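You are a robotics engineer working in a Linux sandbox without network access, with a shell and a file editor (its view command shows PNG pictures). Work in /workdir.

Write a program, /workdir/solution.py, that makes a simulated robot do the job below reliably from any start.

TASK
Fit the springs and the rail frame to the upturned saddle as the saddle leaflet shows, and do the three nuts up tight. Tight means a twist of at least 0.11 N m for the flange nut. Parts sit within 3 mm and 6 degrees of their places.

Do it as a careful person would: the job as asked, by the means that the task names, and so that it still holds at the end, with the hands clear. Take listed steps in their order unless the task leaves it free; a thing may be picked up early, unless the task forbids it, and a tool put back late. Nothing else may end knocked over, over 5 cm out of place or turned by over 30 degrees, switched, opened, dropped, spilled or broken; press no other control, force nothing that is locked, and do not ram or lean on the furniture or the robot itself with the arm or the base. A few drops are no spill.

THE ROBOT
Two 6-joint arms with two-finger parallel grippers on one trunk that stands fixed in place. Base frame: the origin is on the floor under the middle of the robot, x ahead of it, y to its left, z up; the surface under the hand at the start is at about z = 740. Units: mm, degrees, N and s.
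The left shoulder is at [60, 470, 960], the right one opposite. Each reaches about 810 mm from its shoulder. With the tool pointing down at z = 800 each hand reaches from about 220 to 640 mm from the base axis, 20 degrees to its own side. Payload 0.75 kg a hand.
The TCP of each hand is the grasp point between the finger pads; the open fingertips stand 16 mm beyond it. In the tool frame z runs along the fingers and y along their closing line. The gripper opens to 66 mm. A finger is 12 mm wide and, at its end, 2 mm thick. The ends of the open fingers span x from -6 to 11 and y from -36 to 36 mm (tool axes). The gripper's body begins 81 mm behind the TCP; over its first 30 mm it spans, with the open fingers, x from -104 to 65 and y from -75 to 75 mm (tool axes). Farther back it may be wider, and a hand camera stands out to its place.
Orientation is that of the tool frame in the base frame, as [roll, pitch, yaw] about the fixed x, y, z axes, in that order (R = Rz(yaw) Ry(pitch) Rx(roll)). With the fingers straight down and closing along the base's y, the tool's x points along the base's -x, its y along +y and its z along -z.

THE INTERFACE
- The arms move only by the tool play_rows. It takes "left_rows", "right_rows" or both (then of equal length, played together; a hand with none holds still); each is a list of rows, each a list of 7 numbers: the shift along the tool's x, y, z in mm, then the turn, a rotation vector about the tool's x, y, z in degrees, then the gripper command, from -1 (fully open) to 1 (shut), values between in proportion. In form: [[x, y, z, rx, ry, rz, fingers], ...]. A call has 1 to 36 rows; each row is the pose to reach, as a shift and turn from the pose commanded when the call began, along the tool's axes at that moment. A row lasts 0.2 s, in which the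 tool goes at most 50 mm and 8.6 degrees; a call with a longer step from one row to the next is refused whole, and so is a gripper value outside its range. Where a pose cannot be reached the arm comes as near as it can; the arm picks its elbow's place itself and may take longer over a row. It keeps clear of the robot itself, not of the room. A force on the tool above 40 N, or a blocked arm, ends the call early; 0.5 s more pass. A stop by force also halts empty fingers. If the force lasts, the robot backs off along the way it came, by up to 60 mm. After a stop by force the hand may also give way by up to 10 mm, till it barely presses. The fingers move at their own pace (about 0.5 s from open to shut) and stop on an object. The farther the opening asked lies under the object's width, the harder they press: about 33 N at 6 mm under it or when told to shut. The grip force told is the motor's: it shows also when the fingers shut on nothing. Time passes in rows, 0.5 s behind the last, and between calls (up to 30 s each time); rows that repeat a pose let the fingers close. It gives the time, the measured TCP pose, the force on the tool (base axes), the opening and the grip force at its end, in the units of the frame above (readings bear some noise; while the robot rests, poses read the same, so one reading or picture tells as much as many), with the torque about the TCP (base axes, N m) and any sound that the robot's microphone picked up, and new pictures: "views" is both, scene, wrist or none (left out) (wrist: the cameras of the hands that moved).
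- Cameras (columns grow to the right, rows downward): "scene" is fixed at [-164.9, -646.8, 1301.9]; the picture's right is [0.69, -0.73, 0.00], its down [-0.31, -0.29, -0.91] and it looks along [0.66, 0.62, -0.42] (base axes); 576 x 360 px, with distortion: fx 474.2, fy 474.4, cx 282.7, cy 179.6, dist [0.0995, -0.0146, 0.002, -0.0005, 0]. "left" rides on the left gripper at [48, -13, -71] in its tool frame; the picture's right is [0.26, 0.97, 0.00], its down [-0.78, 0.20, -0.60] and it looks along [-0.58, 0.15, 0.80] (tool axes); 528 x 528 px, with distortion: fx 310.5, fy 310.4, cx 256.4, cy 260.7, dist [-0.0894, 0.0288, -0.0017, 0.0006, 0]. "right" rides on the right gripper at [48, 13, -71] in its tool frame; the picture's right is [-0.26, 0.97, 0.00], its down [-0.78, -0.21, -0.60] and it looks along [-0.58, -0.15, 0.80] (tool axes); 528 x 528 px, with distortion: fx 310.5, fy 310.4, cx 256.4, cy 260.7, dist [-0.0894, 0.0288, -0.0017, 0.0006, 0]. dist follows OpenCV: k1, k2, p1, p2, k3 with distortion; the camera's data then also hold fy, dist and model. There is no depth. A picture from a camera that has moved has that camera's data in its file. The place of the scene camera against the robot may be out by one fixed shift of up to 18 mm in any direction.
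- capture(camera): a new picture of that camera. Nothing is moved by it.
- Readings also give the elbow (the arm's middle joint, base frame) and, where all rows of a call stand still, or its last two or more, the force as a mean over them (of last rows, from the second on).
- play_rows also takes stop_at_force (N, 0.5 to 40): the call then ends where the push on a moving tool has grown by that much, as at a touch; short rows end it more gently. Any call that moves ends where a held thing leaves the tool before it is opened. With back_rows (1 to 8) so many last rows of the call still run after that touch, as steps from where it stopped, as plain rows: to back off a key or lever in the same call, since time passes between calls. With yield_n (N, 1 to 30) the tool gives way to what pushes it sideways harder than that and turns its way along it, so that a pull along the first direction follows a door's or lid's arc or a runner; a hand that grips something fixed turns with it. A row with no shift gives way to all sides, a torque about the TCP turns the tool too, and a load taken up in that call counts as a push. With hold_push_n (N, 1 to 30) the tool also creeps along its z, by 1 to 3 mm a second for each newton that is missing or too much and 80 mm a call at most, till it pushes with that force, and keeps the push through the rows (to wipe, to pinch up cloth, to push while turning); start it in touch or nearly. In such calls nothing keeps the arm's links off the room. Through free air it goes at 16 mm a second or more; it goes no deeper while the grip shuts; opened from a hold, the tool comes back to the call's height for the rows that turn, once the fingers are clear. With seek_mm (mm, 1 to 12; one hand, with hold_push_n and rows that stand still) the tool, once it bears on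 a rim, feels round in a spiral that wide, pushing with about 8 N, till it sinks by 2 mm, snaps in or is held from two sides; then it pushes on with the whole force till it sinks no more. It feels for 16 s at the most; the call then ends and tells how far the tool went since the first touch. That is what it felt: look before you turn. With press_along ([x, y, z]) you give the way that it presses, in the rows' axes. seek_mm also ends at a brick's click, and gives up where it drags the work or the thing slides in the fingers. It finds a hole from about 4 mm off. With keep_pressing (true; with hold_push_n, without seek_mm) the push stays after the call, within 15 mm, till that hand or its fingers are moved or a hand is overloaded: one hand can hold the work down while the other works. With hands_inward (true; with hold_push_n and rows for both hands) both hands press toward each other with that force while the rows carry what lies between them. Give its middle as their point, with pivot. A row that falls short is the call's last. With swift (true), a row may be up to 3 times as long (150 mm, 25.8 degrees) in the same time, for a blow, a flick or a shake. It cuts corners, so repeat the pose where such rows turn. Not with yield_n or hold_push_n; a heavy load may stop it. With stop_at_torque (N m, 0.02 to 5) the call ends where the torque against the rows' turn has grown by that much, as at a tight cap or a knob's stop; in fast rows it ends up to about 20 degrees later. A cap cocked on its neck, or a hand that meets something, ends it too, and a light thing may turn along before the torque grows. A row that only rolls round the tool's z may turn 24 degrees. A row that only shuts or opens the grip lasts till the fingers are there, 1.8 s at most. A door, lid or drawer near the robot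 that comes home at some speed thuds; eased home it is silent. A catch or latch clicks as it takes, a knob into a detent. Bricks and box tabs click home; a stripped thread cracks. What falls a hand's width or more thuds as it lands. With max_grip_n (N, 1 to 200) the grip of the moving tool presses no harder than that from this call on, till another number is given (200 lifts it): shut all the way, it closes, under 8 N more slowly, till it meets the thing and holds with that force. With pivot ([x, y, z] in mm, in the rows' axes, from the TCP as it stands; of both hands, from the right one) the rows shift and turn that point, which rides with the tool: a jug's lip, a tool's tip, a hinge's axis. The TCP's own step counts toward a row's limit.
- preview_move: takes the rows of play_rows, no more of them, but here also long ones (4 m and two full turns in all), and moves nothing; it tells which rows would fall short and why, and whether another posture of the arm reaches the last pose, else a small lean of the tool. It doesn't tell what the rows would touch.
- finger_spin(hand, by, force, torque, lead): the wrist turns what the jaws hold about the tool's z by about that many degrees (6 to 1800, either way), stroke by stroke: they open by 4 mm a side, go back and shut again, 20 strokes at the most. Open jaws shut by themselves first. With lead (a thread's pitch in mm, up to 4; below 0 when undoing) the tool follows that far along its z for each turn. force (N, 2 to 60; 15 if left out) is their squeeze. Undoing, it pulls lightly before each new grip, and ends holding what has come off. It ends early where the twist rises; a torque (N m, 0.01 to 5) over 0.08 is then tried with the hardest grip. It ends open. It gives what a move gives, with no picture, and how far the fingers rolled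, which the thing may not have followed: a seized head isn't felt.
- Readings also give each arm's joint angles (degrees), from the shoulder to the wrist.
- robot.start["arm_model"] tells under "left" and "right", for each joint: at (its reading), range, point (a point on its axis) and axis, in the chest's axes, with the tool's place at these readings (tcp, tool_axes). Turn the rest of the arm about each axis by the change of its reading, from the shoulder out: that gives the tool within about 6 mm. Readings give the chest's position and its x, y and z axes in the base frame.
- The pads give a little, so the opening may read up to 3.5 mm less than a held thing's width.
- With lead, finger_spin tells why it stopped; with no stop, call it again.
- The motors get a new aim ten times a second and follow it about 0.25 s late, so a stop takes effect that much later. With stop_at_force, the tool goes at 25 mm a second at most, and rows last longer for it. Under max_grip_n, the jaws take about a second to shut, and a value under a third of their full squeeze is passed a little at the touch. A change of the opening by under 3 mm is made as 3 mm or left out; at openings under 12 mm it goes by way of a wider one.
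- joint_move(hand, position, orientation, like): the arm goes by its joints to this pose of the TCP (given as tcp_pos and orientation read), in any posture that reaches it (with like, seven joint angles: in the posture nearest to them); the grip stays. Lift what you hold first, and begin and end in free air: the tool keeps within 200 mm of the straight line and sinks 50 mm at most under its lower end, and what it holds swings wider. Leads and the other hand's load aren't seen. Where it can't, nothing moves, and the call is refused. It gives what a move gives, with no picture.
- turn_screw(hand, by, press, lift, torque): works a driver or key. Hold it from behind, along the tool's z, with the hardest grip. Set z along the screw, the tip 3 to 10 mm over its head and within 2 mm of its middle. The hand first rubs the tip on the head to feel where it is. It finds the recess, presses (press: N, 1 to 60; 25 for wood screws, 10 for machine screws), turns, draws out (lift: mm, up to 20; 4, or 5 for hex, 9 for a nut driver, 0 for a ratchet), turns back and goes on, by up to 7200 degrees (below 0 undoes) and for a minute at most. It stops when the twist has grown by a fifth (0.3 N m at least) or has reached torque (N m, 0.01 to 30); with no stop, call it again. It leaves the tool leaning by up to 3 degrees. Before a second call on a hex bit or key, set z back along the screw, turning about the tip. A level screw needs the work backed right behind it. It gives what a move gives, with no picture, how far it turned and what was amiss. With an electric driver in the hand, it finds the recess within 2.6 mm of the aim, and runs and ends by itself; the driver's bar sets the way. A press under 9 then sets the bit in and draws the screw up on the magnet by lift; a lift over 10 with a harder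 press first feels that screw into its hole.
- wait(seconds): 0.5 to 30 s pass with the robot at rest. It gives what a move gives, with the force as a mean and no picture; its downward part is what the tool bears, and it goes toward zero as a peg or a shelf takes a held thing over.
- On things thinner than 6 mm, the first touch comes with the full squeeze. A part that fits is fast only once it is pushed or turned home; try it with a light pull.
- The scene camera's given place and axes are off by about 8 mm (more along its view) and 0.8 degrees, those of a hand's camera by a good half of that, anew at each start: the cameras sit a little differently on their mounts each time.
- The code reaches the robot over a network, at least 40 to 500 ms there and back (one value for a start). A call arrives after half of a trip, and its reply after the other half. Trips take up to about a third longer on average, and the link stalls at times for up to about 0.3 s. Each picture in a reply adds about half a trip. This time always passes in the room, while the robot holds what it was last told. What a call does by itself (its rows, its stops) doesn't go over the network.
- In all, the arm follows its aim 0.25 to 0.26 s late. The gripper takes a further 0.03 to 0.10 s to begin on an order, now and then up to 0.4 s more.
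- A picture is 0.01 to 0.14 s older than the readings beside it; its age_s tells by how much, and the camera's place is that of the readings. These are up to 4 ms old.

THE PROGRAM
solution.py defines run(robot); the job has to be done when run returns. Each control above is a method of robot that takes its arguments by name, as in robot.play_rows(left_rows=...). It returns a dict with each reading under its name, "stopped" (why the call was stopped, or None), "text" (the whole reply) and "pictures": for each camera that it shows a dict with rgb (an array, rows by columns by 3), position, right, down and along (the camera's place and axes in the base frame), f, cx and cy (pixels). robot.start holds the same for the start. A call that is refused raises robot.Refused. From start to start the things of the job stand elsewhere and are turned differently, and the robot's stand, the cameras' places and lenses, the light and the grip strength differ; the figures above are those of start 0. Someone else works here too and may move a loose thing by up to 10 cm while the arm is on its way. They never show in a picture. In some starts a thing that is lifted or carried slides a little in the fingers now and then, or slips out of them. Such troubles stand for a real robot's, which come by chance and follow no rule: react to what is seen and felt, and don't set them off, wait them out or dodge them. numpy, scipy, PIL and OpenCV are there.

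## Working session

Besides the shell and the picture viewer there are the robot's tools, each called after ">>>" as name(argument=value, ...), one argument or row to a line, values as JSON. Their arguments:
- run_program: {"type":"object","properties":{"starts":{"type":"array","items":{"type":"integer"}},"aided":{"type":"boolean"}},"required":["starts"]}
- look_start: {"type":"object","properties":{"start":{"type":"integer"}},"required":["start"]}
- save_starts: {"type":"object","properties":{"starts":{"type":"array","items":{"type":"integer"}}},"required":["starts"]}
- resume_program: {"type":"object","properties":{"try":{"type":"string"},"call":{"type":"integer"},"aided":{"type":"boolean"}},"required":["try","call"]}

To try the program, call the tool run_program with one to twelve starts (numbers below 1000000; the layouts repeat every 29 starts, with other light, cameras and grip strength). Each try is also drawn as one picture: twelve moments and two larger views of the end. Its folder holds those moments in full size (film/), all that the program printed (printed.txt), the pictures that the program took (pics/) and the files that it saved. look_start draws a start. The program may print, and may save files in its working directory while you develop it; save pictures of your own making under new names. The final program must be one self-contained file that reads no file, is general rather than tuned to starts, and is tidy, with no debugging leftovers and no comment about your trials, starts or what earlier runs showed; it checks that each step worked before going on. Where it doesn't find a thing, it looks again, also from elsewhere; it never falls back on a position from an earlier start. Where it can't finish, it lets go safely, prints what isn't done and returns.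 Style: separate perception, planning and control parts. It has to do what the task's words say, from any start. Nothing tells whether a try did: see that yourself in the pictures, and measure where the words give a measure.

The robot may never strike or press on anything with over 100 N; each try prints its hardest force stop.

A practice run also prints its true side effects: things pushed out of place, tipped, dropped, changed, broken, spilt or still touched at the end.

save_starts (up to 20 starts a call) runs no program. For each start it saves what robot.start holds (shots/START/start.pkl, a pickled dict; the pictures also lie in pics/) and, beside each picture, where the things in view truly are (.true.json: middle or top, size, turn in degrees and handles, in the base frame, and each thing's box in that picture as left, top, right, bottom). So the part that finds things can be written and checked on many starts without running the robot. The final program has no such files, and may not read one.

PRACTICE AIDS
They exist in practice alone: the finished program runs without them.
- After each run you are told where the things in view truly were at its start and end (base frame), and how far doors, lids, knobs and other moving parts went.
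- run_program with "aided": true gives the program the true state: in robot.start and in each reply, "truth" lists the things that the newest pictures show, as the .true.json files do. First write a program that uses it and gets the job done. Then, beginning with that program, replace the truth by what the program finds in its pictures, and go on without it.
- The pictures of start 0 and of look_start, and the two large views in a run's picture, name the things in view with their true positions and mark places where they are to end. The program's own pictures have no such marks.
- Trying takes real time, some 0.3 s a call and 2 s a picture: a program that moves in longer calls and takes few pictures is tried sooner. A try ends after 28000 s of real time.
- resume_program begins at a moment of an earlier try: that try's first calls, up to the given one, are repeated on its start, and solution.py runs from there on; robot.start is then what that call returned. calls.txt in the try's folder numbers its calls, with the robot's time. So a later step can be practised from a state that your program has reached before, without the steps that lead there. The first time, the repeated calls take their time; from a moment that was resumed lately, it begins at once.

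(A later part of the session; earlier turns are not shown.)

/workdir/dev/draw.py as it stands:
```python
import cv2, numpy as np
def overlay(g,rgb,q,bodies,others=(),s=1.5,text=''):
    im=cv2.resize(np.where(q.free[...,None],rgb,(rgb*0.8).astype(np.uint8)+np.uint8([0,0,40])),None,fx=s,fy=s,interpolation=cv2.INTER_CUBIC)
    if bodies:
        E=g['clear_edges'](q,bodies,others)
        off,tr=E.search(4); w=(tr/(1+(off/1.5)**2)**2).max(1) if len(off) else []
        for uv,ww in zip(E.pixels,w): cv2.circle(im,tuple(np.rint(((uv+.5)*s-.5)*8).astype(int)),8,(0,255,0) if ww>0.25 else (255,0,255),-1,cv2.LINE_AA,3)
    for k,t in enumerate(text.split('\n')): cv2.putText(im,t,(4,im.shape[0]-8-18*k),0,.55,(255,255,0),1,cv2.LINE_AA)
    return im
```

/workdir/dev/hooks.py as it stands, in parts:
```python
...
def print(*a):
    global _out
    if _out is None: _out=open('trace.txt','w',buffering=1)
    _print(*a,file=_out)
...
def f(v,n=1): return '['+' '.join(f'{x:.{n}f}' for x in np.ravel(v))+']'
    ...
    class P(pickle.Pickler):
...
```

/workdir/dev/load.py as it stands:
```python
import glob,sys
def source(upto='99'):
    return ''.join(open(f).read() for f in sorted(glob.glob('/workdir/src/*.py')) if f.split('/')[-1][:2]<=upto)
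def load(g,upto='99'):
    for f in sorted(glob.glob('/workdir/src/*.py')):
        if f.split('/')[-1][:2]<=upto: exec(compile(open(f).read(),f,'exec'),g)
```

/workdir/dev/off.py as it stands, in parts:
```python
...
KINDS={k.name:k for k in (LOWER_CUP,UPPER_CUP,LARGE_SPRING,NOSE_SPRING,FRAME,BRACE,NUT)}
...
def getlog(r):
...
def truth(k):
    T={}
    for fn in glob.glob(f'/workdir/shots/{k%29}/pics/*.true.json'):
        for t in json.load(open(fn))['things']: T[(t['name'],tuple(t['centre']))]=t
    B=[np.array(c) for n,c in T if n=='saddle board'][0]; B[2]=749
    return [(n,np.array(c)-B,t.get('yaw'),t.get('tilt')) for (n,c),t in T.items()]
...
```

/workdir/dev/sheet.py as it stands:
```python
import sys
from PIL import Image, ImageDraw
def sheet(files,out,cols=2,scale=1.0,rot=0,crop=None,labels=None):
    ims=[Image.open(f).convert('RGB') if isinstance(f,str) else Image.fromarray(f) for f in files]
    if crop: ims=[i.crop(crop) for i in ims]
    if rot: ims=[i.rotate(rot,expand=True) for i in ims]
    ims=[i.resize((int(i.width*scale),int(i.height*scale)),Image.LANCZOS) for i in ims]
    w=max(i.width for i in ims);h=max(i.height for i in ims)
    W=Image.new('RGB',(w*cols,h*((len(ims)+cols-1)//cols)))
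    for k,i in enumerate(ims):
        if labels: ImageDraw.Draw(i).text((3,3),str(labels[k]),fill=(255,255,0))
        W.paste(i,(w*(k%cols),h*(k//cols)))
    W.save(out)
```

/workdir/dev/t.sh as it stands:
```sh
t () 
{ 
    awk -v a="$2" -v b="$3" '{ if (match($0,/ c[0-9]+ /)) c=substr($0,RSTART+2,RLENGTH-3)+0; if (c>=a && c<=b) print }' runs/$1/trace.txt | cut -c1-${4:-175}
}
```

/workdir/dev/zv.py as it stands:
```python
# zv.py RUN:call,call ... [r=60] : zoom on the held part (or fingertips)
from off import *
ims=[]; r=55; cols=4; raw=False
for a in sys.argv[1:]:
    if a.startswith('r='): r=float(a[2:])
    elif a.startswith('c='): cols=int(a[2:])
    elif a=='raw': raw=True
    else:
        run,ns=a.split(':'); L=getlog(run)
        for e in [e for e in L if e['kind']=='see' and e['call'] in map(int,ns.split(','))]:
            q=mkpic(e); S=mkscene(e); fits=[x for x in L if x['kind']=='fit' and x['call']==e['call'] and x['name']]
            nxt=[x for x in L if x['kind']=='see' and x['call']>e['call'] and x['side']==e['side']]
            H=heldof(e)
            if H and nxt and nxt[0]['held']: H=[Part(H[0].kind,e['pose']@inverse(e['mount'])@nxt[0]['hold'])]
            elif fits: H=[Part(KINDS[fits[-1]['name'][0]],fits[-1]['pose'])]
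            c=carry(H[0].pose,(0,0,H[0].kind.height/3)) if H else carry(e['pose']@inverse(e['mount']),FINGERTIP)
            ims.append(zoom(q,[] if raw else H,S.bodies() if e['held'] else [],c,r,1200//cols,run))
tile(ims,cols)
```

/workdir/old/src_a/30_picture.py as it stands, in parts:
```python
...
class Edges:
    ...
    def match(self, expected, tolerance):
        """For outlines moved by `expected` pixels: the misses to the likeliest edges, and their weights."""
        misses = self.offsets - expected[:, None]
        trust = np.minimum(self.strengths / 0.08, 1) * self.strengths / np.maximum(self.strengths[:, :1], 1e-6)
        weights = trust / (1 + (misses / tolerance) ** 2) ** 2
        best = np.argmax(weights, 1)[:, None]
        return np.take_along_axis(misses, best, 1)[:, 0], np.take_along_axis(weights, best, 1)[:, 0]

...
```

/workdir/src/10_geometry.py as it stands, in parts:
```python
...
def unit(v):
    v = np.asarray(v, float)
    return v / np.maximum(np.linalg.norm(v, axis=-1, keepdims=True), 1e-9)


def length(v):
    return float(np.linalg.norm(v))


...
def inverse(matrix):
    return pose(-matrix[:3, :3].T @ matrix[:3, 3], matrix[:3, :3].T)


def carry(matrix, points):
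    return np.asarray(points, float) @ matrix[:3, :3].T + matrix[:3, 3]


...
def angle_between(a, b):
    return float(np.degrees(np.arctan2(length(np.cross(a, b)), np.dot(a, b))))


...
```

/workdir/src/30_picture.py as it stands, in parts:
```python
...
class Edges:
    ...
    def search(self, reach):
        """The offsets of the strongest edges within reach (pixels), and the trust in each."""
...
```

View /workdir/tmp/a.png

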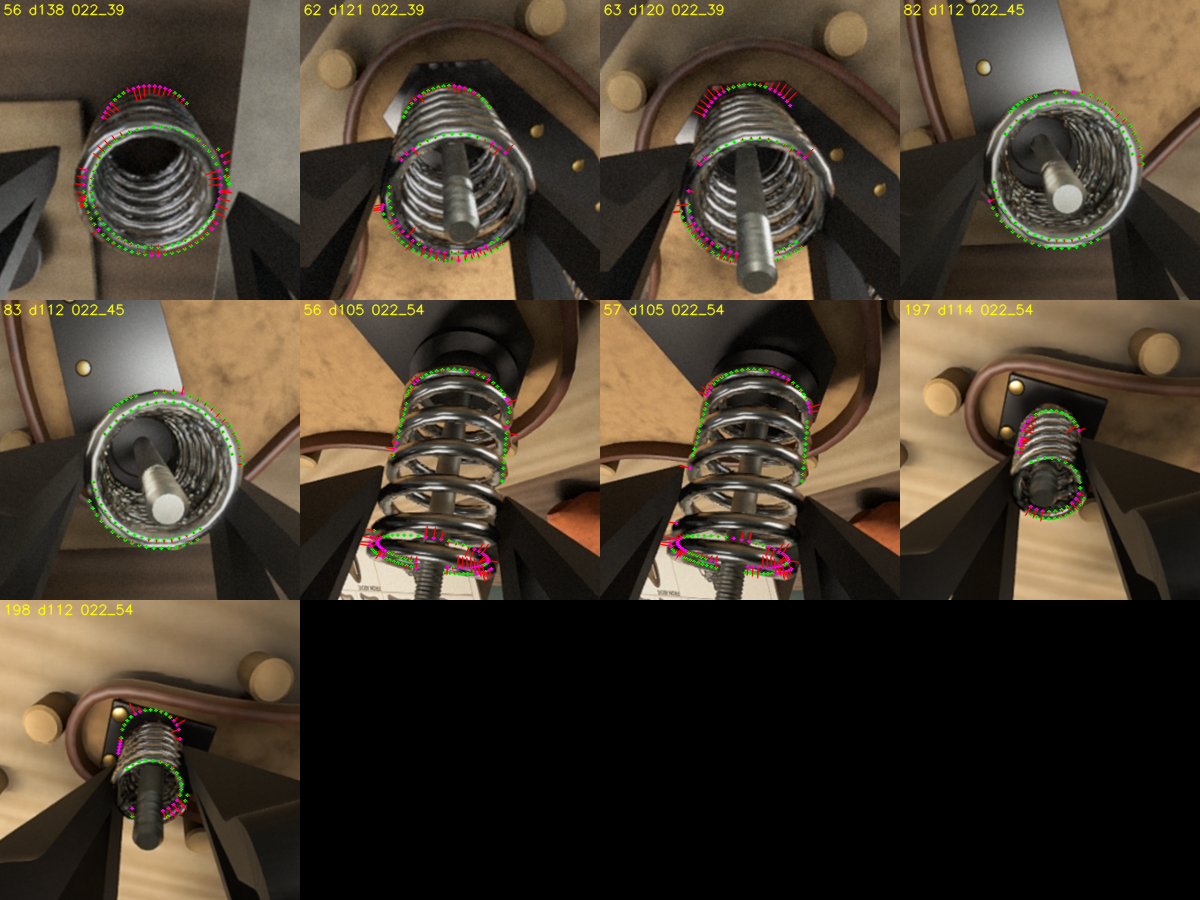

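```bash
cd /workdir; python3 dev/t_thread.py 022 "(large|nose) spring" | grep -v "^ 39\|^  3 c1[2-6]" ; python3 dev/t_thread.py 020 "xxx" 2>/dev/null; grep -h "ON SADDLE" runs/022_*/trace.txt | grep "spring \[" | grep -v cup | cut -c1-70
```

```text
  1 c60  large spring l p30 n2 aim  0.7  0.3 h  2.7 -> -1.1  0.8 h  -4.4 ok
  1 c72  large spring l p10 n1 aim  1.4  0.3 h  3.6 -> -1.6 -0.2 h  -5.9 ok
  1 c129 nose spring  r p30 n4 aim  1.5  2.1 h  5.2 -> -0.7 -0.3 h  -4.4 ok
  3 c54  large spring l p10 n4 aim -0.4  1.9 h  4.1 ->  0.2  0.8 h  -0.1 MISS
  3 c58  large spring l p10 n2 aim -1.4  2.7 h  4.6 -> -1.5  0.2 h  -5.5 ok
  3 c71  large spring l p 0 n2 aim  1.6  0.6 h  3.5 -> -0.6  0.2 h  -5.7 ok
  3 c118 nose spring  l p60 n5 aim -0.7 -1.4 h  4.8 ->  0.1 -0.1 h  -2.7 MISS
  3 c211 nose spring  r p10 n5 aim  7.0  6.5 h 10.3 ->  7.1  7.0 h  -7.4 MISS
  3 c220 nose spring  r p10 n5 aim  4.1  5.5 h  0.9 ->  5.9  6.7 h  -3.0 MISS
  3 c229 nose spring  r p10 n5 aim  4.3  5.6 h  6.7 ->  4.3  5.6 h   6.7 MISS
  3 c297 nose spring  r p35 n3 aim -0.2  1.0 h  2.3 -> -0.2 -2.2 h  -7.8 ok
 45 c62  large spring r p 5 n5 aim  1.9  0.9 h  4.5 ->  1.0  0.8 h  -3.8 ok
 45 c82  large spring l p20 n5 aim -0.6 -0.3 h  4.7 -> -1.4  1.2 h   1.1 MISS
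 45 c89  large spring l p20 n5 aim -1.6 -0.2 h  4.4 -> -0.6 -1.1 h   1.7 MISS
 45 c93  large spring l p20 n2 aim  0.1  1.1 h  4.6 ->  0.0  0.7 h   1.9 MISS
 45 c101 large spring l p20 n5 aim -1.0  1.9 h  9.0 -> -1.8  2.7 h   1.8 MISS
 45 c104 large spring l p20 n1 aim -0.8  0.2 h  2.6 -> -1.0  0.3 h   2.0 MISS
 45 c108 large spring l p20 n2 aim -0.3  2.6 h  5.7 -> -0.2  2.1 h   2.0 MISS
 45 c112 large spring l p20 n2 aim -1.6  1.7 h  4.9 -> -1.5  1.3 h   1.9 MISS
 45 c159 large spring r p15 n3 aim  2.9 -0.5 h  5.4 ->  0.2  0.3 h  -4.3 ok
 45 c205 nose spring  r p15 n1 aim  2.2 -2.1 h  4.8 -> -0.1  0.3 h  -6.2 ok
 51 c53  large spring r p30 n1 aim  1.6 -0.1 h  5.7 -> -0.5  0.4 h  -7.0 ok
 51 c68  large spring l p10 n1 aim  1.4  0.5 h  3.5 -> -0.6  0.1 h  -6.3 ok
 51 c111 nose spring  r p20 n3 aim  2.7  1.4 h  6.5 ->  0.6  0.2 h  -6.4 ok
 54 c56  large spring l p40 n5 aim  1.0  0.3 h  5.1 ->  0.9 -0.4 h  -2.2 MISS
 54 c62  large spring l p40 n3 aim  1.2  0.8 h  2.5 ->  1.3  0.7 h  -2.5 MISS
 54 c67  large spring l p40 n2 aim  1.5 -0.6 h  7.7 ->  1.0 -2.0 h  -2.3 MISS
 54 c76  large spring l p40 n5 aim  3.2  1.2 h  3.6 ->  1.3 -0.3 h  -4.8 ok
 54 c93  large spring l p45 n5 aim  0.4  0.9 h  4.0 -> -0.4 -0.7 h  -3.6 ok
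 54 c197 nose spring  r p 0 n4 aim  2.5  0.7 h  5.6 -> -5.9  0.2 h  -6.4 MISS
 54 c201 nose spring  r p 0 n2 aim  3.2  0.3 h  4.3 ->  4.1 -0.1 h   2.5 MISS
 54 c205 nose spring  r p 0 n2 aim  1.7  0.7 h  3.8 -> -1.4 -0.2 h  -5.1 ok
 60 c56  large spring r p25 n2 aim  3.1 -0.1 h  8.2 -> -0.1 -0.1 h  -5.6 ok
 60 c69  large spring l p15 n1 aim  1.2  0.0 h  2.4 ->  0.2 -0.0 h  -6.3 ok
 60 c121 nose spring  r p10 n4 aim  1.7  0.1 h  4.1 ->  0.5  0.1 h  -6.3 ok
 63 c55  large spring l p15 n2 aim  1.2 -0.1 h  3.8 -> -0.9  0.2 h  -4.7 ok
 63 c68  large spring l p 0 n2 aim  2.7 -0.0 h  5.2 ->  1.6 -0.1 h  -5.6 ok
 63 c116 nose spring  l p40 n5 aim -0.2 -1.1 h  4.0 ->  1.1 -1.4 h   3.1 MISS
 63 c121 nose spring  l p40 n3 aim  1.3  0.6 h  3.6 ->  2.0  0.2 h   3.1 MISS
 63 c126 nose spring  l p40 n3 aim  0.2 -0.7 h  4.5 -> -1.1  0.2 h  -4.6 ok
  ON SADDLE large spring [1.0 0.4 -0.7 2.3 0.6 -0.0]
  ON SADDLE large spring [0.4 0.5 -1.3 0.1 -0.9 -0.0]
  ON SADDLE nose spring [1.3 0.2 0.4 -0.2 -2.2 -0.0]
  ON SADDLE large spring [-0.1 -1.3 -2.6 0.2 -0.3 0.0]
  ON SADDLE large spring [1.0 0.1 -0.1 -0.2 -1.0 0.0]
  ON SADDLE nose spring [-0.2 -2.0 4.9 3.3 0.4 0.0]
  ON SADDLE nose spring [0.3 0.7 3.3 4.1 2.4 -0.0]
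  ON SADDLE large spring [2.2 1.3 -1.9 1.8 -0.6 -0.0]
  ON SADDLE large spring [-1.2 2.4 -0.8 2.3 0.2 -0.0]
  ON SADDLE nose spring [1.3 0.7 0.3 0.4 -1.8 0.0]
  ON SADDLE large spring [1.1 -1.4 -0.2 -2.1 -2.1 0.0]
  ON SADDLE large spring [0.5 1.3 -0.0 0.4 -1.0 -0.0]
  ON SADDLE nose spring [0.1 -0.2 1.5 -0.1 -1.5 0.0]
  ON SADDLE large spring [0.2 -0.1 -0.5 -1.1 -0.9 0.0]
  ON SADDLE large spring [2.1 -1.1 -0.6 0.4 -1.9 0.0]
  ON SADDLE nose spring [0.9 0.3 0.4 1.1 0.1 -0.0]
  ON SADDLE large spring [1.8 -1.5 0.0 -2.4 -2.0 0.0]
  ON SADDLE large spring [0.1 0.2 -0.3 0.7 -0.9 0.0]
  ON SADDLE nose spring [2.0 0.1 1.7 -0.3 -2.9 -0.0]
  ON SADDLE large spring [1.8 0.6 -0.8 -0.4 -0.2 0.0]
  ON SADDLE large spring [0.6 -1.2 -1.2 0.1 0.1 0.0]
  ON SADDLE nose spring [-0.7 2.7 0.8 2.1 0.0 -0.0]
  ON SADDLE large spring [0.3 0.3 -1.6 -0.3 -1.0 0.0]
  ON SADDLE large spring [1.1 -2.3 1.2 -0.0 2.0 0.0]
  ON SADDLE nose spring [-0.2 0.2 0.7 0.5 1.9 0.0]
```

```bash
cd /workdir; source dev/t.sh; t 022_start3 105 119 140 | grep -v "see#\|fit("; t 022_start3 171 240 140 | grep "PLAN\|SAY\|JOB\|FOUND nose\|TEXT\|ON SAD\|set_open\|_align\|_lower"; python3 dev/zv.py 022_3:108,109,111,118,119,174,177,200,201,203,211,212
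```

```text
  l c105 t295 rt431 tip [-84.1 77.7 118.5] err [-0.3 -0.6 -2.7 0.1 0.0 0.1] q [-44 -52 75 -4 63 -1] F [1 -3 -2] tw 0.03 op 53.6
  ON SADDLE upper spring cup [1.2 -0.9 -2.1 0.5 -0.9 0.0]
STEP fit nose spring on the nose stud c105 t295 rt431
PLAN nose spring left cost 1.7+2.5 pitch 30->60 yaw 3->0 from [-201.2 -34.1 2.8] to [-24.3 -90.9 22.7]
  l c106 t300 rt437 tip [-178.9 -32.1 53.7] err [-0.4 0.8 -0.7 0.3 -0.2 -0.3] q [-51 -26 47 -28 86 -50] F [-1 2 -1] tw 0.01 op 65.6
  l c107 t303 rt440 tip [-179.0 -33.8 17.8] err [-1.1 -0.1 0.8 0.1 -0.2 -0.2] q [-50 -24 50 -29 80 -51] F [2 -2 -2] tw -0.00 op 35.6
  l c108 t306 rt442 tip [-175.6 -32.5 -0.0] err [0.8 0.8 0.9 0.2 -0.0 0.1] q [-51 -20 45 -28 83 -47] F [-6 7 -1] tw 0.02 op 35.6
  set_opening 0 c109 t307 rt443 -> 22.8 gf 26.4
  l c110 t309 rt446 tip [-176.4 -31.6 28.7] err [-0.7 1.4 -1.4 0.1 0.0 0.0] q [-51 -23 46 -28 85 -48] F [-0 -1 -2] tw 0.01 op 22.8
    IN HAND hold [-2.1 -0.2 -0.8 0.1 -6.0 -0.5]
  l c111 t314 rt453 tip [-21.3 -91.7 116.1] err [-1.7 -1.0 -3.2 0.1 0.4 -0.1] q [-65 -29 50 56 57 -96] F [-1 -0 -3] tw -0.04 op 22.8
  _align [64.3, 3.0]
  l c112 t316 rt456 tip [-19.5 -90.0 106.9] err [-0.6 0.9 0.1 -0.1 0.3 -0.0] q [-65 -28 51 57 56 -97] F [-1 4 -0] tw 0.06 op 22.8
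    IN HAND True hold [-2.5 -0.2 -1.8 0.0 -6.6 -0.4] miss [-2.0 -2.2 -63.6 -0.3 0.1 -0.2]
  _thread [7.3]
  _align [11.8, 0.7]
  l c113 t320 rt466 tip [-19.4 -92.1 52.2] err [-1.4 0.3 -1.6 0.1 0.1 0.1] q [-65 -23 50 59 53 -103] F [-1 3 -2] tw -0.04 op 22.8
    IN HAND True hold [-2.4 -0.1 -2.2 0.0 -6.7 -0.4] miss [0.9 1.5 -10.6 -0.1 -0.1 -0.2]
  l c114 t322 rt475 tip [-19.0 -91.6 52.5] err [-0.9 0.1 -1.1 -0.0 0.5 0.1] q [-65 -23 50 59 53 -103] F [-1 3 -1] tw 0.05 op 22.8
    IN HAND True hold [-2.4 -0.1 -2.4 0.0 -6.8 -0.4] miss [0.9 1.3 -11.2 -0.2 0.1 -0.3]
  l c115 t324 rt483 tip [-19.0 -91.7 53.1] err [-1.2 0.0 -1.2 0.0 0.5 -0.0] q [-65 -23 50 59 53 -103] F [-1 2 -3] tw 0.06 op 22.8
    IN HAND True hold [-2.5 -0.1 -2.3 0.0 -6.8 -0.3] miss [0.8 1.3 -11.4 -0.2 0.2 -0.3]
  l c116 t326 rt492 tip [-19.0 -91.7 53.1] err [-1.1 0.1 -1.2 0.1 0.5 0.0] q [-65 -23 50 59 53 -103] F [-2 5 -1] tw 0.06 op 22.8
    IN HAND True hold [-2.4 -0.1 -2.4 -0.0 -6.8 -0.3] miss [0.8 1.3 -11.8 -0.2 0.2 -0.4]
  l c117 t328 rt500 tip [-18.8 -91.6 53.4] err [-0.9 0.2 -1.4 0.0 0.5 0.1] q [-65 -23 50 59 53 -103] F [1 -3 -2] tw 0.09 op 22.8
    IN HAND True hold [-2.4 -0.1 -2.4 0.0 -6.8 -0.3] miss [0.7 1.4 -12.1 -0.2 0.2 -0.4]
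  l c118 t330 rt510 tip [-19.2 -91.9 54.2] err [-1.4 0.0 -0.8 -0.0 0.2 0.0] q [-65 -23 51 60 53 -103] F [2 -5 -2] tw 0.03 op 22.8
  _dip [14.5]
  l c119 t333 rt523 tip [-20.2 -90.4 46.3] err [0.4 -2.1 6.4 -0.5 -0.5 -0.2] q [-65 -22 51 60 53 -103] F [3 -6 2] tw 0.01 op 22.8
    IN HAND True hold [-2.6 -0.3 -2.0 0.0 -7.2 -0.6] miss [0.7 -0.2 -4.7 -0.6 0.9 -0.7]
  _dip [8.0]
SAY c172 t454 rt972 Setback: the nose spring does not go onto its stud.
JOB recover c172 t454 rt972
  _align [9.0, 4.0]
  _lower [1.0]
  set_opening 35.5 c180 t484 rt1021 -> 36.0 gf 0.1
JOB inspect c182 t490 rt1025
  ON SADDLE nose spring None
  ON SADDLE nose spring None
  ON SADDLE nose spring None
  ON SADDLE nose spring None
JOB survey c187 t512 rt1040
  FOUND nose spring [-104.1 -53.7 -9.6] [5 4 -0]
PLAN nose spring right cost 0.1+0.2 pitch 12->10 yaw 39->50 from [-104.1 -53.7 -9.6] to [-23.7 -90.8 22.7]
  set_opening 0 c202 t568 rt1089 -> 22.0 gf 26.7
  _align [64.3, 3.0]
  _align [11.8, 0.7]
  _align [11.8, 0.7]
  _align [11.8, 0.7]
SAY c230 t637 rt1336 Setback: the nose spring is not held rightly.
JOB recover c230 t637 rt1336
  set_opening 21.6 c231 t640 rt1341 -> 21.6 gf 0.1
JOB inspect c232 t643 rt1343
  ON SADDLE nose spring None
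  ON SADDLE nose spring None
SAY c236 t658 rt1354 Setback: the board is not where it was.
JOB recover c236 t658 rt1354
JOB inspect c237 t661 rt1355
  ON SADDLE nose spring None
```

View /workdir/tmp/a.png

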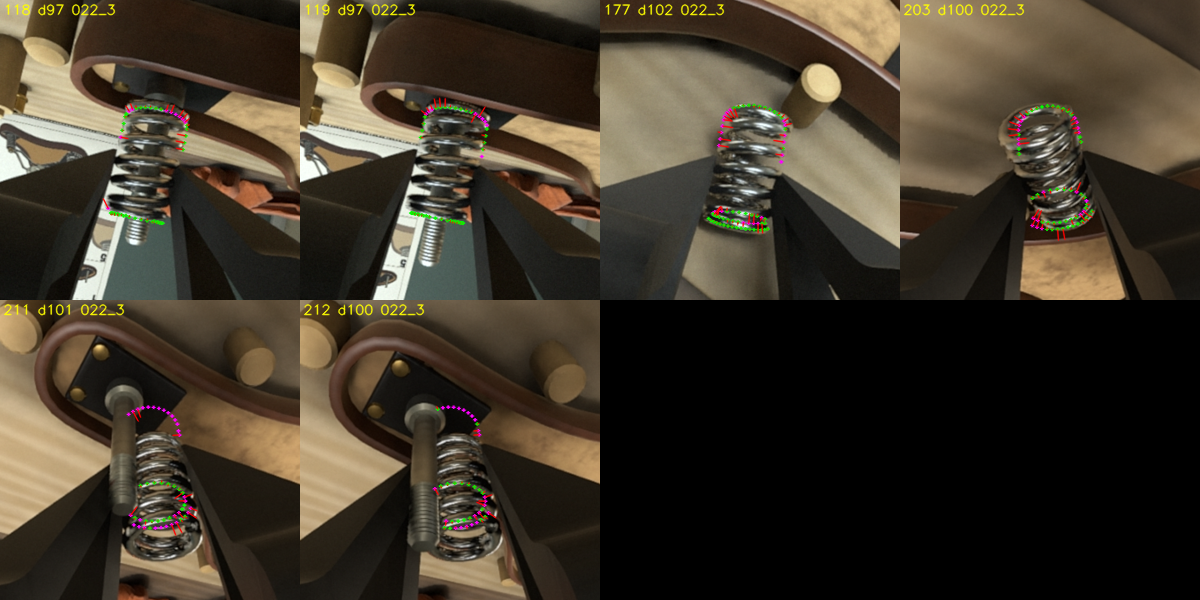

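```bash
cd /workdir/dev; cat > t_hold.py <<'E'
from off import *
NM={'large spring':'large coil spring','nose spring':'small nose spring','flange nut':'flange nut','lower spring cup':'spring cup','upper spring cup':'spring cup'}
def rows(run,names):
    L=getlog(run); B=None; out=[]; sees=[e for e in L if e['kind']=='see']; calls={e['call']:e for e in L if e['kind']=='call'}
    for a,b in zip(sees,sees[1:]):
        if a['held'] not in names or b['held']!=a['held'] or b['side']!=a['side']: continue
        T=calls[a['call']]['reply'].get('truth') or []
        T=T['things'] if isinstance(T,dict) else T
        sd=[t for t in T if t['name']=='saddle top']; me=[t for t in T if t['name']==NM[a['held']]]
        if not sd or not me: continue
        tool=a['pose']@inverse(a['mount']); P=tool@b['hold']; k=KINDS[a['held']]
        c=carry(P,(0,0,k.height/2)); off=np.array(sd[0]['centre'],float)-carry(a['saddle'],(0,1,0)); off[2]=749
        t=min(me,key=lambda t:length(t['centre']-off-c)); e=c-(t['centre']-off)
        fw=unit(-tool[:3,0]*(1,1,0)); pitch=np.degrees(np.arcsin(-tool[2,0]))
        out.append((a['call'],a['held'],pitch,e@fw,e@np.cross(Z_AXIS,fw),e[2],angle_between(P[:3,2],Z_AXIS),t.get('tilt',0),c[2]))
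    return out
if __name__=='__main__':
  for d in sorted(glob.glob(f'/workdir/runs/{sys.argv[1]}*')):
    run=sys.argv[1]+'_'+d.split('start')[1]; R=rows(run,('large spring','nose spring')); groups=[]
    for r in R:
        if groups and r[0]-groups[-1][-1][0]<6 and r[1]==groups[-1][-1][1]: groups[-1].append(r)
        else: groups.append([r])
    for g in groups:
        A=np.array([r[2:] for r in g if r[-1]<80 and r[6]<30])
        if len(A): print(f"{run:7} c{g[0][0]:<3} {g[0][1][:5]:5} n{len(A):<2} pitch {np.median(A[:,0]):3.0f} err fwd,left,z {f(np.median(A[:,1:4],0))} true tilt {np.median(A[:,5]):.0f}")
E
python3 t_hold.py 022
```

```text
022_1   c56  large n3  pitch  32 err fwd,left,z [2.3 -0.3 0.9] true tilt 2
022_1   c69  large n2  pitch  11 err fwd,left,z [1.2 -0.1 0.0] true tilt 0
022_1   c122 nose  n6  pitch  30 err fwd,left,z [-1.3 -0.6 1.4] true tilt 1
022_3   c47  large n8  pitch  -5 err fwd,left,z [-1.1 0.2 0.2] true tilt 2
022_3   c67  large n3  pitch  -1 err fwd,left,z [0.7 -0.6 -0.2] true tilt 1
022_3   c110 nose  n53 pitch  53 err fwd,left,z [-2.4 -0.7 3.4] true tilt 174
022_3   c203 nose  n23 pitch  15 err fwd,left,z [-7.5 -2.2 -8.3] true tilt 179
022_3   c292 nose  n3  pitch -36 err fwd,left,z [-2.9 0.2 -10.7] true tilt 1
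022_39  c46  large n3  pitch  15 err fwd,left,z [0.9 0.3 -0.5] true tilt 1
022_39  c59  large n24 pitch  -4 err fwd,left,z [-0.2 -0.5 -0.9] true tilt 3
022_39  c127 nose  n2  pitch  15 err fwd,left,z [1.4 -0.3 -0.3] true tilt 0
022_45  c54  large n8  pitch   5 err fwd,left,z [1.1 -0.4 -1.2] true tilt 1
022_45  c73  large n34 pitch -18 err fwd,left,z [-2.1 0.6 0.9] true tilt 5
022_45  c154 large n4  pitch  16 err fwd,left,z [0.8 -0.1 1.6] true tilt 3
022_45  c202 nose  n2  pitch  16 err fwd,left,z [-0.3 0.7 0.6] true tilt 0
022_51  c50  large n2  pitch  31 err fwd,left,z [-0.2 -0.8 -0.6] true tilt 1
022_51  c63  large n2  pitch  11 err fwd,left,z [1.9 1.0 -0.4] true tilt 1
022_51  c106 nose  n4  pitch  20 err fwd,left,z [1.4 0.1 -0.6] true tilt 0
022_54  c49  large n24 pitch  34 err fwd,left,z [3.0 0.7 -2.7] true tilt 3
022_54  c86  large n7  pitch  46 err fwd,left,z [2.1 0.1 2.5] true tilt 2
022_54  c179 nose  n2  pitch   1 err fwd,left,z [1.5 0.2 0.5] true tilt 179
022_54  c191 nose  n12 pitch  -2 err fwd,left,z [-0.8 -0.9 0.7] true tilt 178
022_60  c49  large n3  pitch  26 err fwd,left,z [1.4 -0.6 0.5] true tilt 1
022_60  c66  large n2  pitch  15 err fwd,left,z [0.8 -0.3 0.2] true tilt 0
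022_60  c103 nose  n2  pitch   0 err fwd,left,z [0.4 0.4 -0.6] true tilt 0
022_60  c115 nose  n5  pitch   9 err fwd,left,z [0.9 -1.0 -0.4] true tilt 1
022_63  c51  large n3  pitch  15 err fwd,left,z [0.4 0.3 0.1] true tilt 1
022_63  c64  large n3  pitch   0 err fwd,left,z [1.3 0.6 -0.5] true tilt 1
022_63  c108 nose  n16 pitch  45 err fwd,left,z [-0.9 -0.5 2.2] true tilt 1
```

```bash
cd /workdir/dev; cat > t_hold2.py <<'E'
from off import *
NM={'large spring':'large coil spring','nose spring':'small nose spring'}
def grasps(run):
    L=getlog(run); sees=[e for e in L if e['kind']=='see']; calls={e['call']:e for e in L if e['kind']=='call'}; G=[]; prev=None
    for a in sees:
        if a['held'] in NM:
            if not (prev and prev['held']==a['held']): G.append([])
            T=calls[a['call']]['reply'].get('truth') or []
            sd=[t for t in T if t['name']=='saddle top']; me=[t for t in T if t['name']==NM[a['held']]]; a['true']=None
            if sd and me:
                off=np.array(sd[0]['centre'],float)-carry(a['saddle'],(0,1,0)); off[2]=749; tool=a['pose']@inverse(a['mount'])
                t=min(me,key=lambda t:length(t['centre']-off-tool[:3,3])); a['true']=t['centre']-off; a['tilt']=min(t.get('tilt',0),180-t.get('tilt',0))
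            G[-1].append(a)
        prev=a
    return G
def err(a,hold):
    tool=a['pose']@inverse(a['mount']); P=tool@hold; e=carry(P,(0,0,KINDS[a['held']].height/2))-a['true']; fw=unit(-tool[:3,0]*(1,1,0))
    return e@fw,e[2],angle_between(P[:3,2],Z_AXIS),a['tilt'],np.degrees(np.arcsin(-tool[2,0]))
if __name__=='__main__':
  for d in sorted(glob.glob(f'/workdir/runs/022*')+glob.glob(f'/workdir/runs/020*')):
    run=d.split('/')[-1].replace('start','')
    for g in grasps(run):
        use=[(a,b) for a,b in zip(g[1:],g[2:]) if a['true'] is not None and a['tilt']<30][:4]
        if not use: continue
        A=np.median([err(a,g[0]['hold']) for a,b in use],0); B=np.median([err(a,b['hold']) for a,b in use],0)
        print(f"{run:7} c{g[0]['call']:<3} {g[0]['held'][:4]} p{A[4]:3.0f} pred {A[0]:4.1f} {A[1]:4.1f} t{A[2]:.0f} | fit {B[0]:4.1f} {B[1]:4.1f} t{B[2]:.0f} | true t{A[3]:.0f}")
E
python3 t_hold2.py | sort -k4.2n -t p | sed 's/  */ /g' | sort -t'p' -k2,2n
```

```text
022_3 c292 nose p-36 pred 0.9 -13.0 t2 | fit -3.0 -10.7 t1 | true t1
022_45 c73 larg p-18 pred -2.5 -2.2 t1 | fit -1.1 -0.4 t0 | true t4
020_3 c51 larg p-15 pred 1.0 -4.2 t1 | fit 1.3 -1.9 t1 | true t1
022_3 c47 larg p-10 pred 0.7 -0.7 t1 | fit 0.7 -0.6 t1 | true t0
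020_14 c98 nose p -7 pred -2.0 7.1 t2 | fit -2.0 6.5 t1 | true t3
022_39 c59 larg p -5 pred -0.5 -1.0 t1 | fit -0.4 -1.1 t3 | true t1
020_21 c114 nose p -1 pred 0.3 -0.3 t1 | fit 0.3 0.2 t1 | true t1
022_3 c67 larg p -1 pred -0.3 0.2 t1 | fit 0.7 -0.2 t1 | true t1
022_54 c191 nose p -1 pred 1.1 0.4 t2 | fit 1.0 0.2 t0 | true t2
020_3 c64 larg p -0 pred 0.3 1.2 t1 | fit 1.1 0.9 t2 | true t1
022_63 c64 larg p 0 pred 2.1 -0.3 t1 | fit 1.3 -0.5 t2 | true t1
022_60 c103 nose p 1 pred 0.7 -1.2 t0 | fit 0.8 -0.8 t0 | true t0
020_7 c71 larg p 2 pred -2.7 0.6 t3 | fit -1.8 1.3 t1 | true t3
022_54 c179 nose p 2 pred 1.7 -0.3 t2 | fit 1.9 -0.3 t1 | true t2
020_14 c113 nose p 3 pred -1.6 4.3 t3 | fit 0.3 -0.3 t0 | true t3
022_45 c54 larg p 5 pred 1.1 -1.2 t1 | fit 1.2 -1.5 t0 | true t1
020_21 c127 nose p 10 pred 0.6 -0.1 t1 | fit 0.1 -0.5 t1 | true t1
022_1 c69 larg p 10 pred 0.3 0.0 t1 | fit 1.6 0.1 t1 | true t1
022_60 c115 nose p 10 pred 0.6 -0.3 t1 | fit 1.0 -0.5 t1 | true t1
020_0 c50 larg p 12 pred 1.7 -1.2 t2 | fit 1.8 -0.8 t0 | true t2
022_51 c63 larg p 12 pred 3.8 0.5 t2 | fit 2.0 -0.2 t0 | true t2
020_21 c53 larg p 14 pred -0.1 -0.7 t1 | fit -0.5 0.5 t0 | true t1
022_39 c127 nose p 14 pred 0.8 -0.3 t1 | fit 1.1 -0.5 t1 | true t1
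020_14 c59 larg p 15 pred 1.5 -0.6 t0 | fit 0.8 -0.2 t1 | true t0
022_3 c203 nose p 15 pred -5.5 -9.4 t5 | fit -5.5 -8.7 t1 | true t0
022_39 c46 larg p 15 pred 0.0 -0.7 t0 | fit 0.9 -0.5 t1 | true t1
022_63 c51 larg p 15 pred 1.0 -1.3 t0 | fit 0.6 -0.3 t0 | true t1
020_0 c63 larg p 16 pred 1.4 0.2 t1 | fit 1.6 -0.1 t1 | true t1
022_45 c154 larg p 16 pred 0.4 2.8 t1 | fit 0.8 1.6 t1 | true t3
022_45 c202 nose p 16 pred 0.3 0.0 t1 | fit -0.2 0.4 t1 | true t1
022_60 c66 larg p 16 pred -0.1 -0.3 t1 | fit 1.2 -0.0 t1 | true t1
022_51 c106 nose p 20 pred 0.7 -1.4 t1 | fit 1.7 -0.7 t1 | true t0
020_21 c67 larg p 22 pred 2.6 0.5 t2 | fit 2.2 -0.0 t1 | true t2
020_7 c58 larg p 24 pred 1.4 -0.2 t1 | fit 0.5 0.3 t0 | true t1
022_1 c122 nose p 25 pred 1.0 0.7 t5 | fit 0.1 -0.2 t4 | true t5
020_0 c106 nose p 26 pred 1.2 0.5 t9 | fit 1.2 -2.1 t1 | true t9
022_60 c49 larg p 26 pred 1.7 0.1 t1 | fit 2.4 0.1 t0 | true t1
020_14 c46 larg p 29 pred 1.4 -0.6 t1 | fit 1.6 -0.8 t0 | true t1
022_51 c50 larg p 31 pred 0.0 -0.2 t1 | fit 1.0 -1.1 t1 | true t2
022_1 c56 larg p 32 pred 2.1 0.7 t2 | fit 2.3 1.0 t0 | true t2
022_54 c49 larg p 36 pred -1.8 0.8 t4 | fit 3.5 -2.4 t1 | true t4
022_63 c108 nose p 43 pred 1.2 -0.3 t3 | fit -1.6 2.4 t1 | true t2
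022_54 c86 larg p 46 pred 2.6 0.6 t1 | fit 2.2 2.6 t2 | true t2
020_7 c127 nose p 48 pred 1.8 2.5 t8 | fit 2.6 -0.1 t1 | true t10
022_3 c110 nose p 53 pred 0.8 -0.6 t7 | fit -2.9 3.3 t0 | true t6
```

```bash
cd /workdir/dev; python3 - <<'E'
from off import *
for k in range(29):
    T=[t for t in truth(k) if 'spring' in t[0] and 'cup' not in t[0] and (t[3] or abs(t[1][2]-(30 if 'large' in t[0] else 20))%9>1.1)]
    if T: print(k,[(t[0][:5],f(t[1],0),t[2],t[3]) for t in T])
E
python3 zv.py raw r=70 022_45:69,70 022_3:200,201,289,290 020_14:95,96 c=4
```

```text
3 [('small', '[-179 -33 2]', -90.0, 90)]
16 [('large', '[-151 394 25]', -86.0, 14)]
17 [('large', '[-172 46 25]', 111.0, 15)]
18 [('large', '[-175 204 25]', -41.0, 14)]
25 [('small', '[-182 382 2]', -128.0, 90)]
28 [('large', '[-173 379 25]', 74.0, 14)]
```

View /workdir/tmp/a.png

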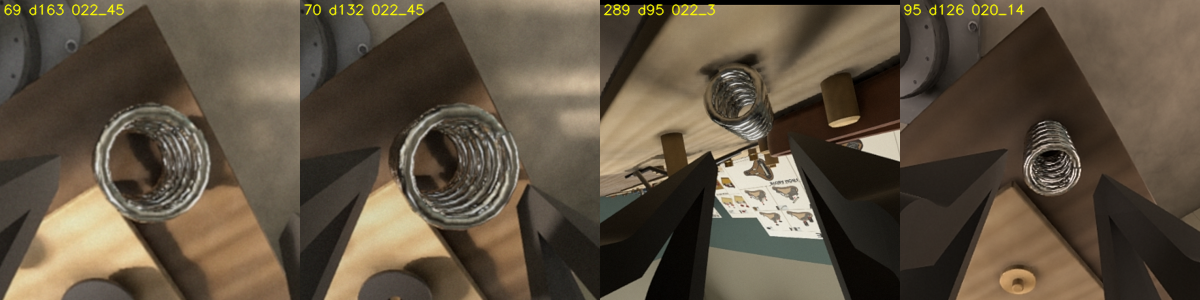

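```bash
cd /workdir; python3 - <<'E'
import re,glob,numpy as np
n=0
for d in sorted(glob.glob('runs/02[02]*')):
    H=[];c=0
    def flush():
        global n
        if len(H)>1 and 'large' not in kind and 'nose' not in kind:
            n+=1; A=np.array([h for _,h in H]); D=np.diff(A,axis=0); k=np.argmax(np.maximum(np.linalg.norm(D[:,:3],axis=1)/2,np.linalg.norm(D[:,3:],axis=1)/4))
            if np.linalg.norm(D[k,:3])>2 or np.linalg.norm(D[k,3:])>4: print(d[5:].replace('start',''),kind[:11],'c',H[k+1][0],f'#{k+1}/{len(H)}','step',np.round(D[k],1))
            elif np.linalg.norm(A[0,:3])>3: print(d[5:].replace('start',''),kind[:11],'c',H[0][0],'first',A[0])
    for l in open(d+'/trace.txt'):
        m=re.search(r' c(\d+) t',l); c=int(m.group(1)) if m else c
        if l.startswith('PLAN'): flush(); H=[]; kind=re.match(r'PLAN (.*) (left|right)',l).group(1)
        m=re.search(r'IN HAND.*hold \[([^\]]*)\]',l)
        if m: H.append((c,np.array(m.group(1).split(),float)))
    flush()
print(n)
E
grep -h "SAY" runs/020*/trace.txt | grep -v "stopped on" | cut -c1-120
```

```text
020_14 flange nut c 172 #1/4 step [ 1.4  0.7 -1.5  0.   4.9 -0.5]
020_14 flange nut c 185 #2/3 step [ 1.6  0.4 -1.8  0.   2.7 -0.1]
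020_21 upper sprin c 83 #1/8 step [ 1.8 -0.   1.6 -0.2  3.2  0.2]
020_21 rail frame c 141 #1/7 step [ 0.6  0.5  2.7 -0.5  0.8 -0.9]
020_21 cross brace c 157 #1/18 step [ 1.6  0.2 -1.3 -0.6  1.7 -1.5]
020_21 flange nut c 218 #1/5 step [ 1.7  0.5 -1.9  0.1  5.8 -0.5]
020_7 rail frame c 153 #1/5 step [ 0.   0.   3.2  0.6 -1.3  3.1]
020_7 flange nut c 183 first [-0.7 -0.6  4.1  0.1  0.3 -0.2]
022_1 flange nut c 186 #1/15 step [ 2.3  0.5 -3.  -0.1  2.4 -0.1]
022_3 flange nut c 419 #3/4 step [ 1.5 -0.2 -2.   0.5  2.8 -0.3]
022_45 lower sprin c 39 #1/6 step [ 1.2  0.1  1.9 -0.2  1.5  0.1]
022_45 flange nut c 269 #1/4 step [ 0.8  0.2  2.3 -0.2 -2.5  0. ]
022_51 flange nut c 175 first [-0.2 -0.9  3.   0.   1.1 -0.7]
022_54 flange nut c 279 #6/8 step [ 2.2 -0.1 -3.2  0.2  3.  -0.1]
022_60 flange nut c 193 #3/5 step [ 2.   0.1 -2.4  0.2  3.8 -0.4]
022_63 upper sprin c 95 first [ 0.3  0.1  3.1 -0.2  0.2  0.1]
022_63 flange nut c 171 first [ 0.4 -0.5  4.2 -0.   2.1 -0.1]
120
SAY c362 t1052 rt2147 The saddle is assembled and its three nuts are tight.
SAY c23 t84 rt149 Setback: the lower spring cup is not held rightly.
SAY c97 t333 rt420 Setback: the lower spring cup cannot be found.
SAY c127 t439 rt527 Setback: the lower spring cup cannot be found.
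SAY c156 t543 rt635 Setback: the lower spring cup cannot be found.
SAY c186 t649 rt750 Setback: the lower spring cup cannot be found.
SAY c216 t758 rt868 Setback: the lower spring cup cannot be found.
SAY c245 t862 rt981 Setback: the lower spring cup cannot be found.
SAY c275 t975 rt1101 Setback: the lower spring cup cannot be found.
SAY c305 t1080 rt1202 Setback: the lower spring cup cannot be found.
SAY c307 t1087 rt1206 Not done: the lower spring cup on the near stud is not fitted; the large spring on the far stud is
SAY c342 t1004 rt2094 The saddle is assembled and its three nuts are tight.
SAY c199 t562 rt1032 Setback: the flange nut is not held rightly.
SAY c464 t1337 rt2984 The saddle is assembled and its three nuts are tight.
SAY c191 t720 rt891 Not done: the nose spring on the nose stud is not fitted; the rail frame is not fitted; the cross br
SAY c192 t540 rt792 Setback: the board is not where it was.
SAY c206 t583 rt834 Setback: the flange nut is not where it was.
SAY c454 t1352 rt2757 The saddle is assembled and its three nuts are tight.
```

```bash
cd /workdir/dev; cat > t_hold3.py <<'E'
from t_hold2 import *
import t_hold2
t_hold2.NM.clear(); t_hold2.NM.update({'flange nut':'flange nut'} if sys.argv[1]=='nut' else {'lower spring cup':'spring cup','upper spring cup':'spring cup'})
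for d in sorted(glob.glob(f'/workdir/runs/022*')+glob.glob(f'/workdir/runs/020*')):
    run=d.split('/')[-1].replace('start','')
    for g in grasps(run):
        use=[(a,b) for a,b in zip(g[1:],g[2:]) if a['true'] is not None][:5]
        if not use: continue
        A=np.array([err(a,g[0]['hold']) for a,b in use]); B=np.array([err(a,b['hold']) for a,b in use]); a=np.median(A,0); b=np.median(B,0)
        if max(abs(a[1]+.5*0),abs(b[1]))>1.4 or len(sys.argv)>2: print(f"{run:7} c{g[0]['call']:<3} p{a[4]:2.0f} n{len(g)} pred {a[0]:4.1f} {a[1]:4.1f} t{a[2]:.0f} | fit {b[0]:4.1f} {b[1]:4.1f} t{b[2]:.0f} | true t{a[3]:.0f}  predz {f(A[:,1],0)} fitz {f(B[:,1],0)}")
        ALL=globals().setdefault('ALL',[]); ALL.append(np.r_[a[:2],b[:2]])
print(len(ALL),'median',f(np.median(ALL,0)),'mad',f(1.48*np.median(np.abs(ALL-np.median(ALL,0)),0)))
E
python3 t_hold3.py nut; python3 t_hold3.py cup
```

```text
020_21  c189 p15 n3 pred  1.0  0.7 t0 | fit -0.8  1.6 t0 | true t0  predz [1] fitz [2]
020_7   c183 p10 n3 pred -0.6  1.5 t0 | fit  1.4 -1.3 t1 | true t1  predz [1] fitz [-1]
022_1   c184 p 5 n15 pred  1.7 -2.2 t1 | fit -0.7  0.3 t2 | true t1  predz [-2 -2 -2 -2 -2] fitz [0 1 0 0 0]
022_39  c215 p 5 n5 pred  1.3 -0.1 t5 | fit -0.4  1.8 t0 | true t5  predz [-0 0 -1] fitz [2 2 1]
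022_45  c267 p-0 n4 pred  0.4  2.5 t1 | fit -1.6  0.3 t1 | true t2  predz [3 2] fitz [1 0]
022_51  c175 p11 n7 pred  0.3 -0.2 t1 | fit  2.3 -3.7 t1 | true t1  predz [0 -1 -0 -0 -0] fitz [-3 -4 -4 -4 -3]
022_63  c171 p12 n3 pred  2.8 -0.3 t2 | fit  4.8 -3.1 t0 | true t2  predz [-0] fitz [-3]
022_63  c211 p10 n4 pred  0.3  1.3 t0 | fit  0.3  1.9 t0 | true t0  predz [1 1] fitz [2 2]
41 median [0.4 -0.3 -0.3 0.3] mad [0.9 0.7 0.8 0.9]
020_21  c81  p44 n8 pred -0.7  2.8 t4 | fit -0.2  1.0 t0 | true t1  predz [3 3 3 3 3] fitz [1 1 1 1 1]
020_7   c46  p-0 n4 pred  0.3  5.5 t1 | fit  0.7  5.7 t0 | true t2  predz [6 5] fitz [6 5]
022_1   c19  p24 n8 pred -0.5 -1.4 t1 | fit  1.2 -0.4 t0 | true t1  predz [-1 -2 -1 -1 -2] fitz [-0 -1 0 -0 -1]
022_45  c37  p15 n6 pred  0.8  2.7 t1 | fit  1.1  0.3 t1 | true t2  predz [3 3 3 2] fitz [0 0 1 0]
54 median [0.3 -0.0 1.0 -0.1] mad [0.7 0.5 0.4 0.6]
```

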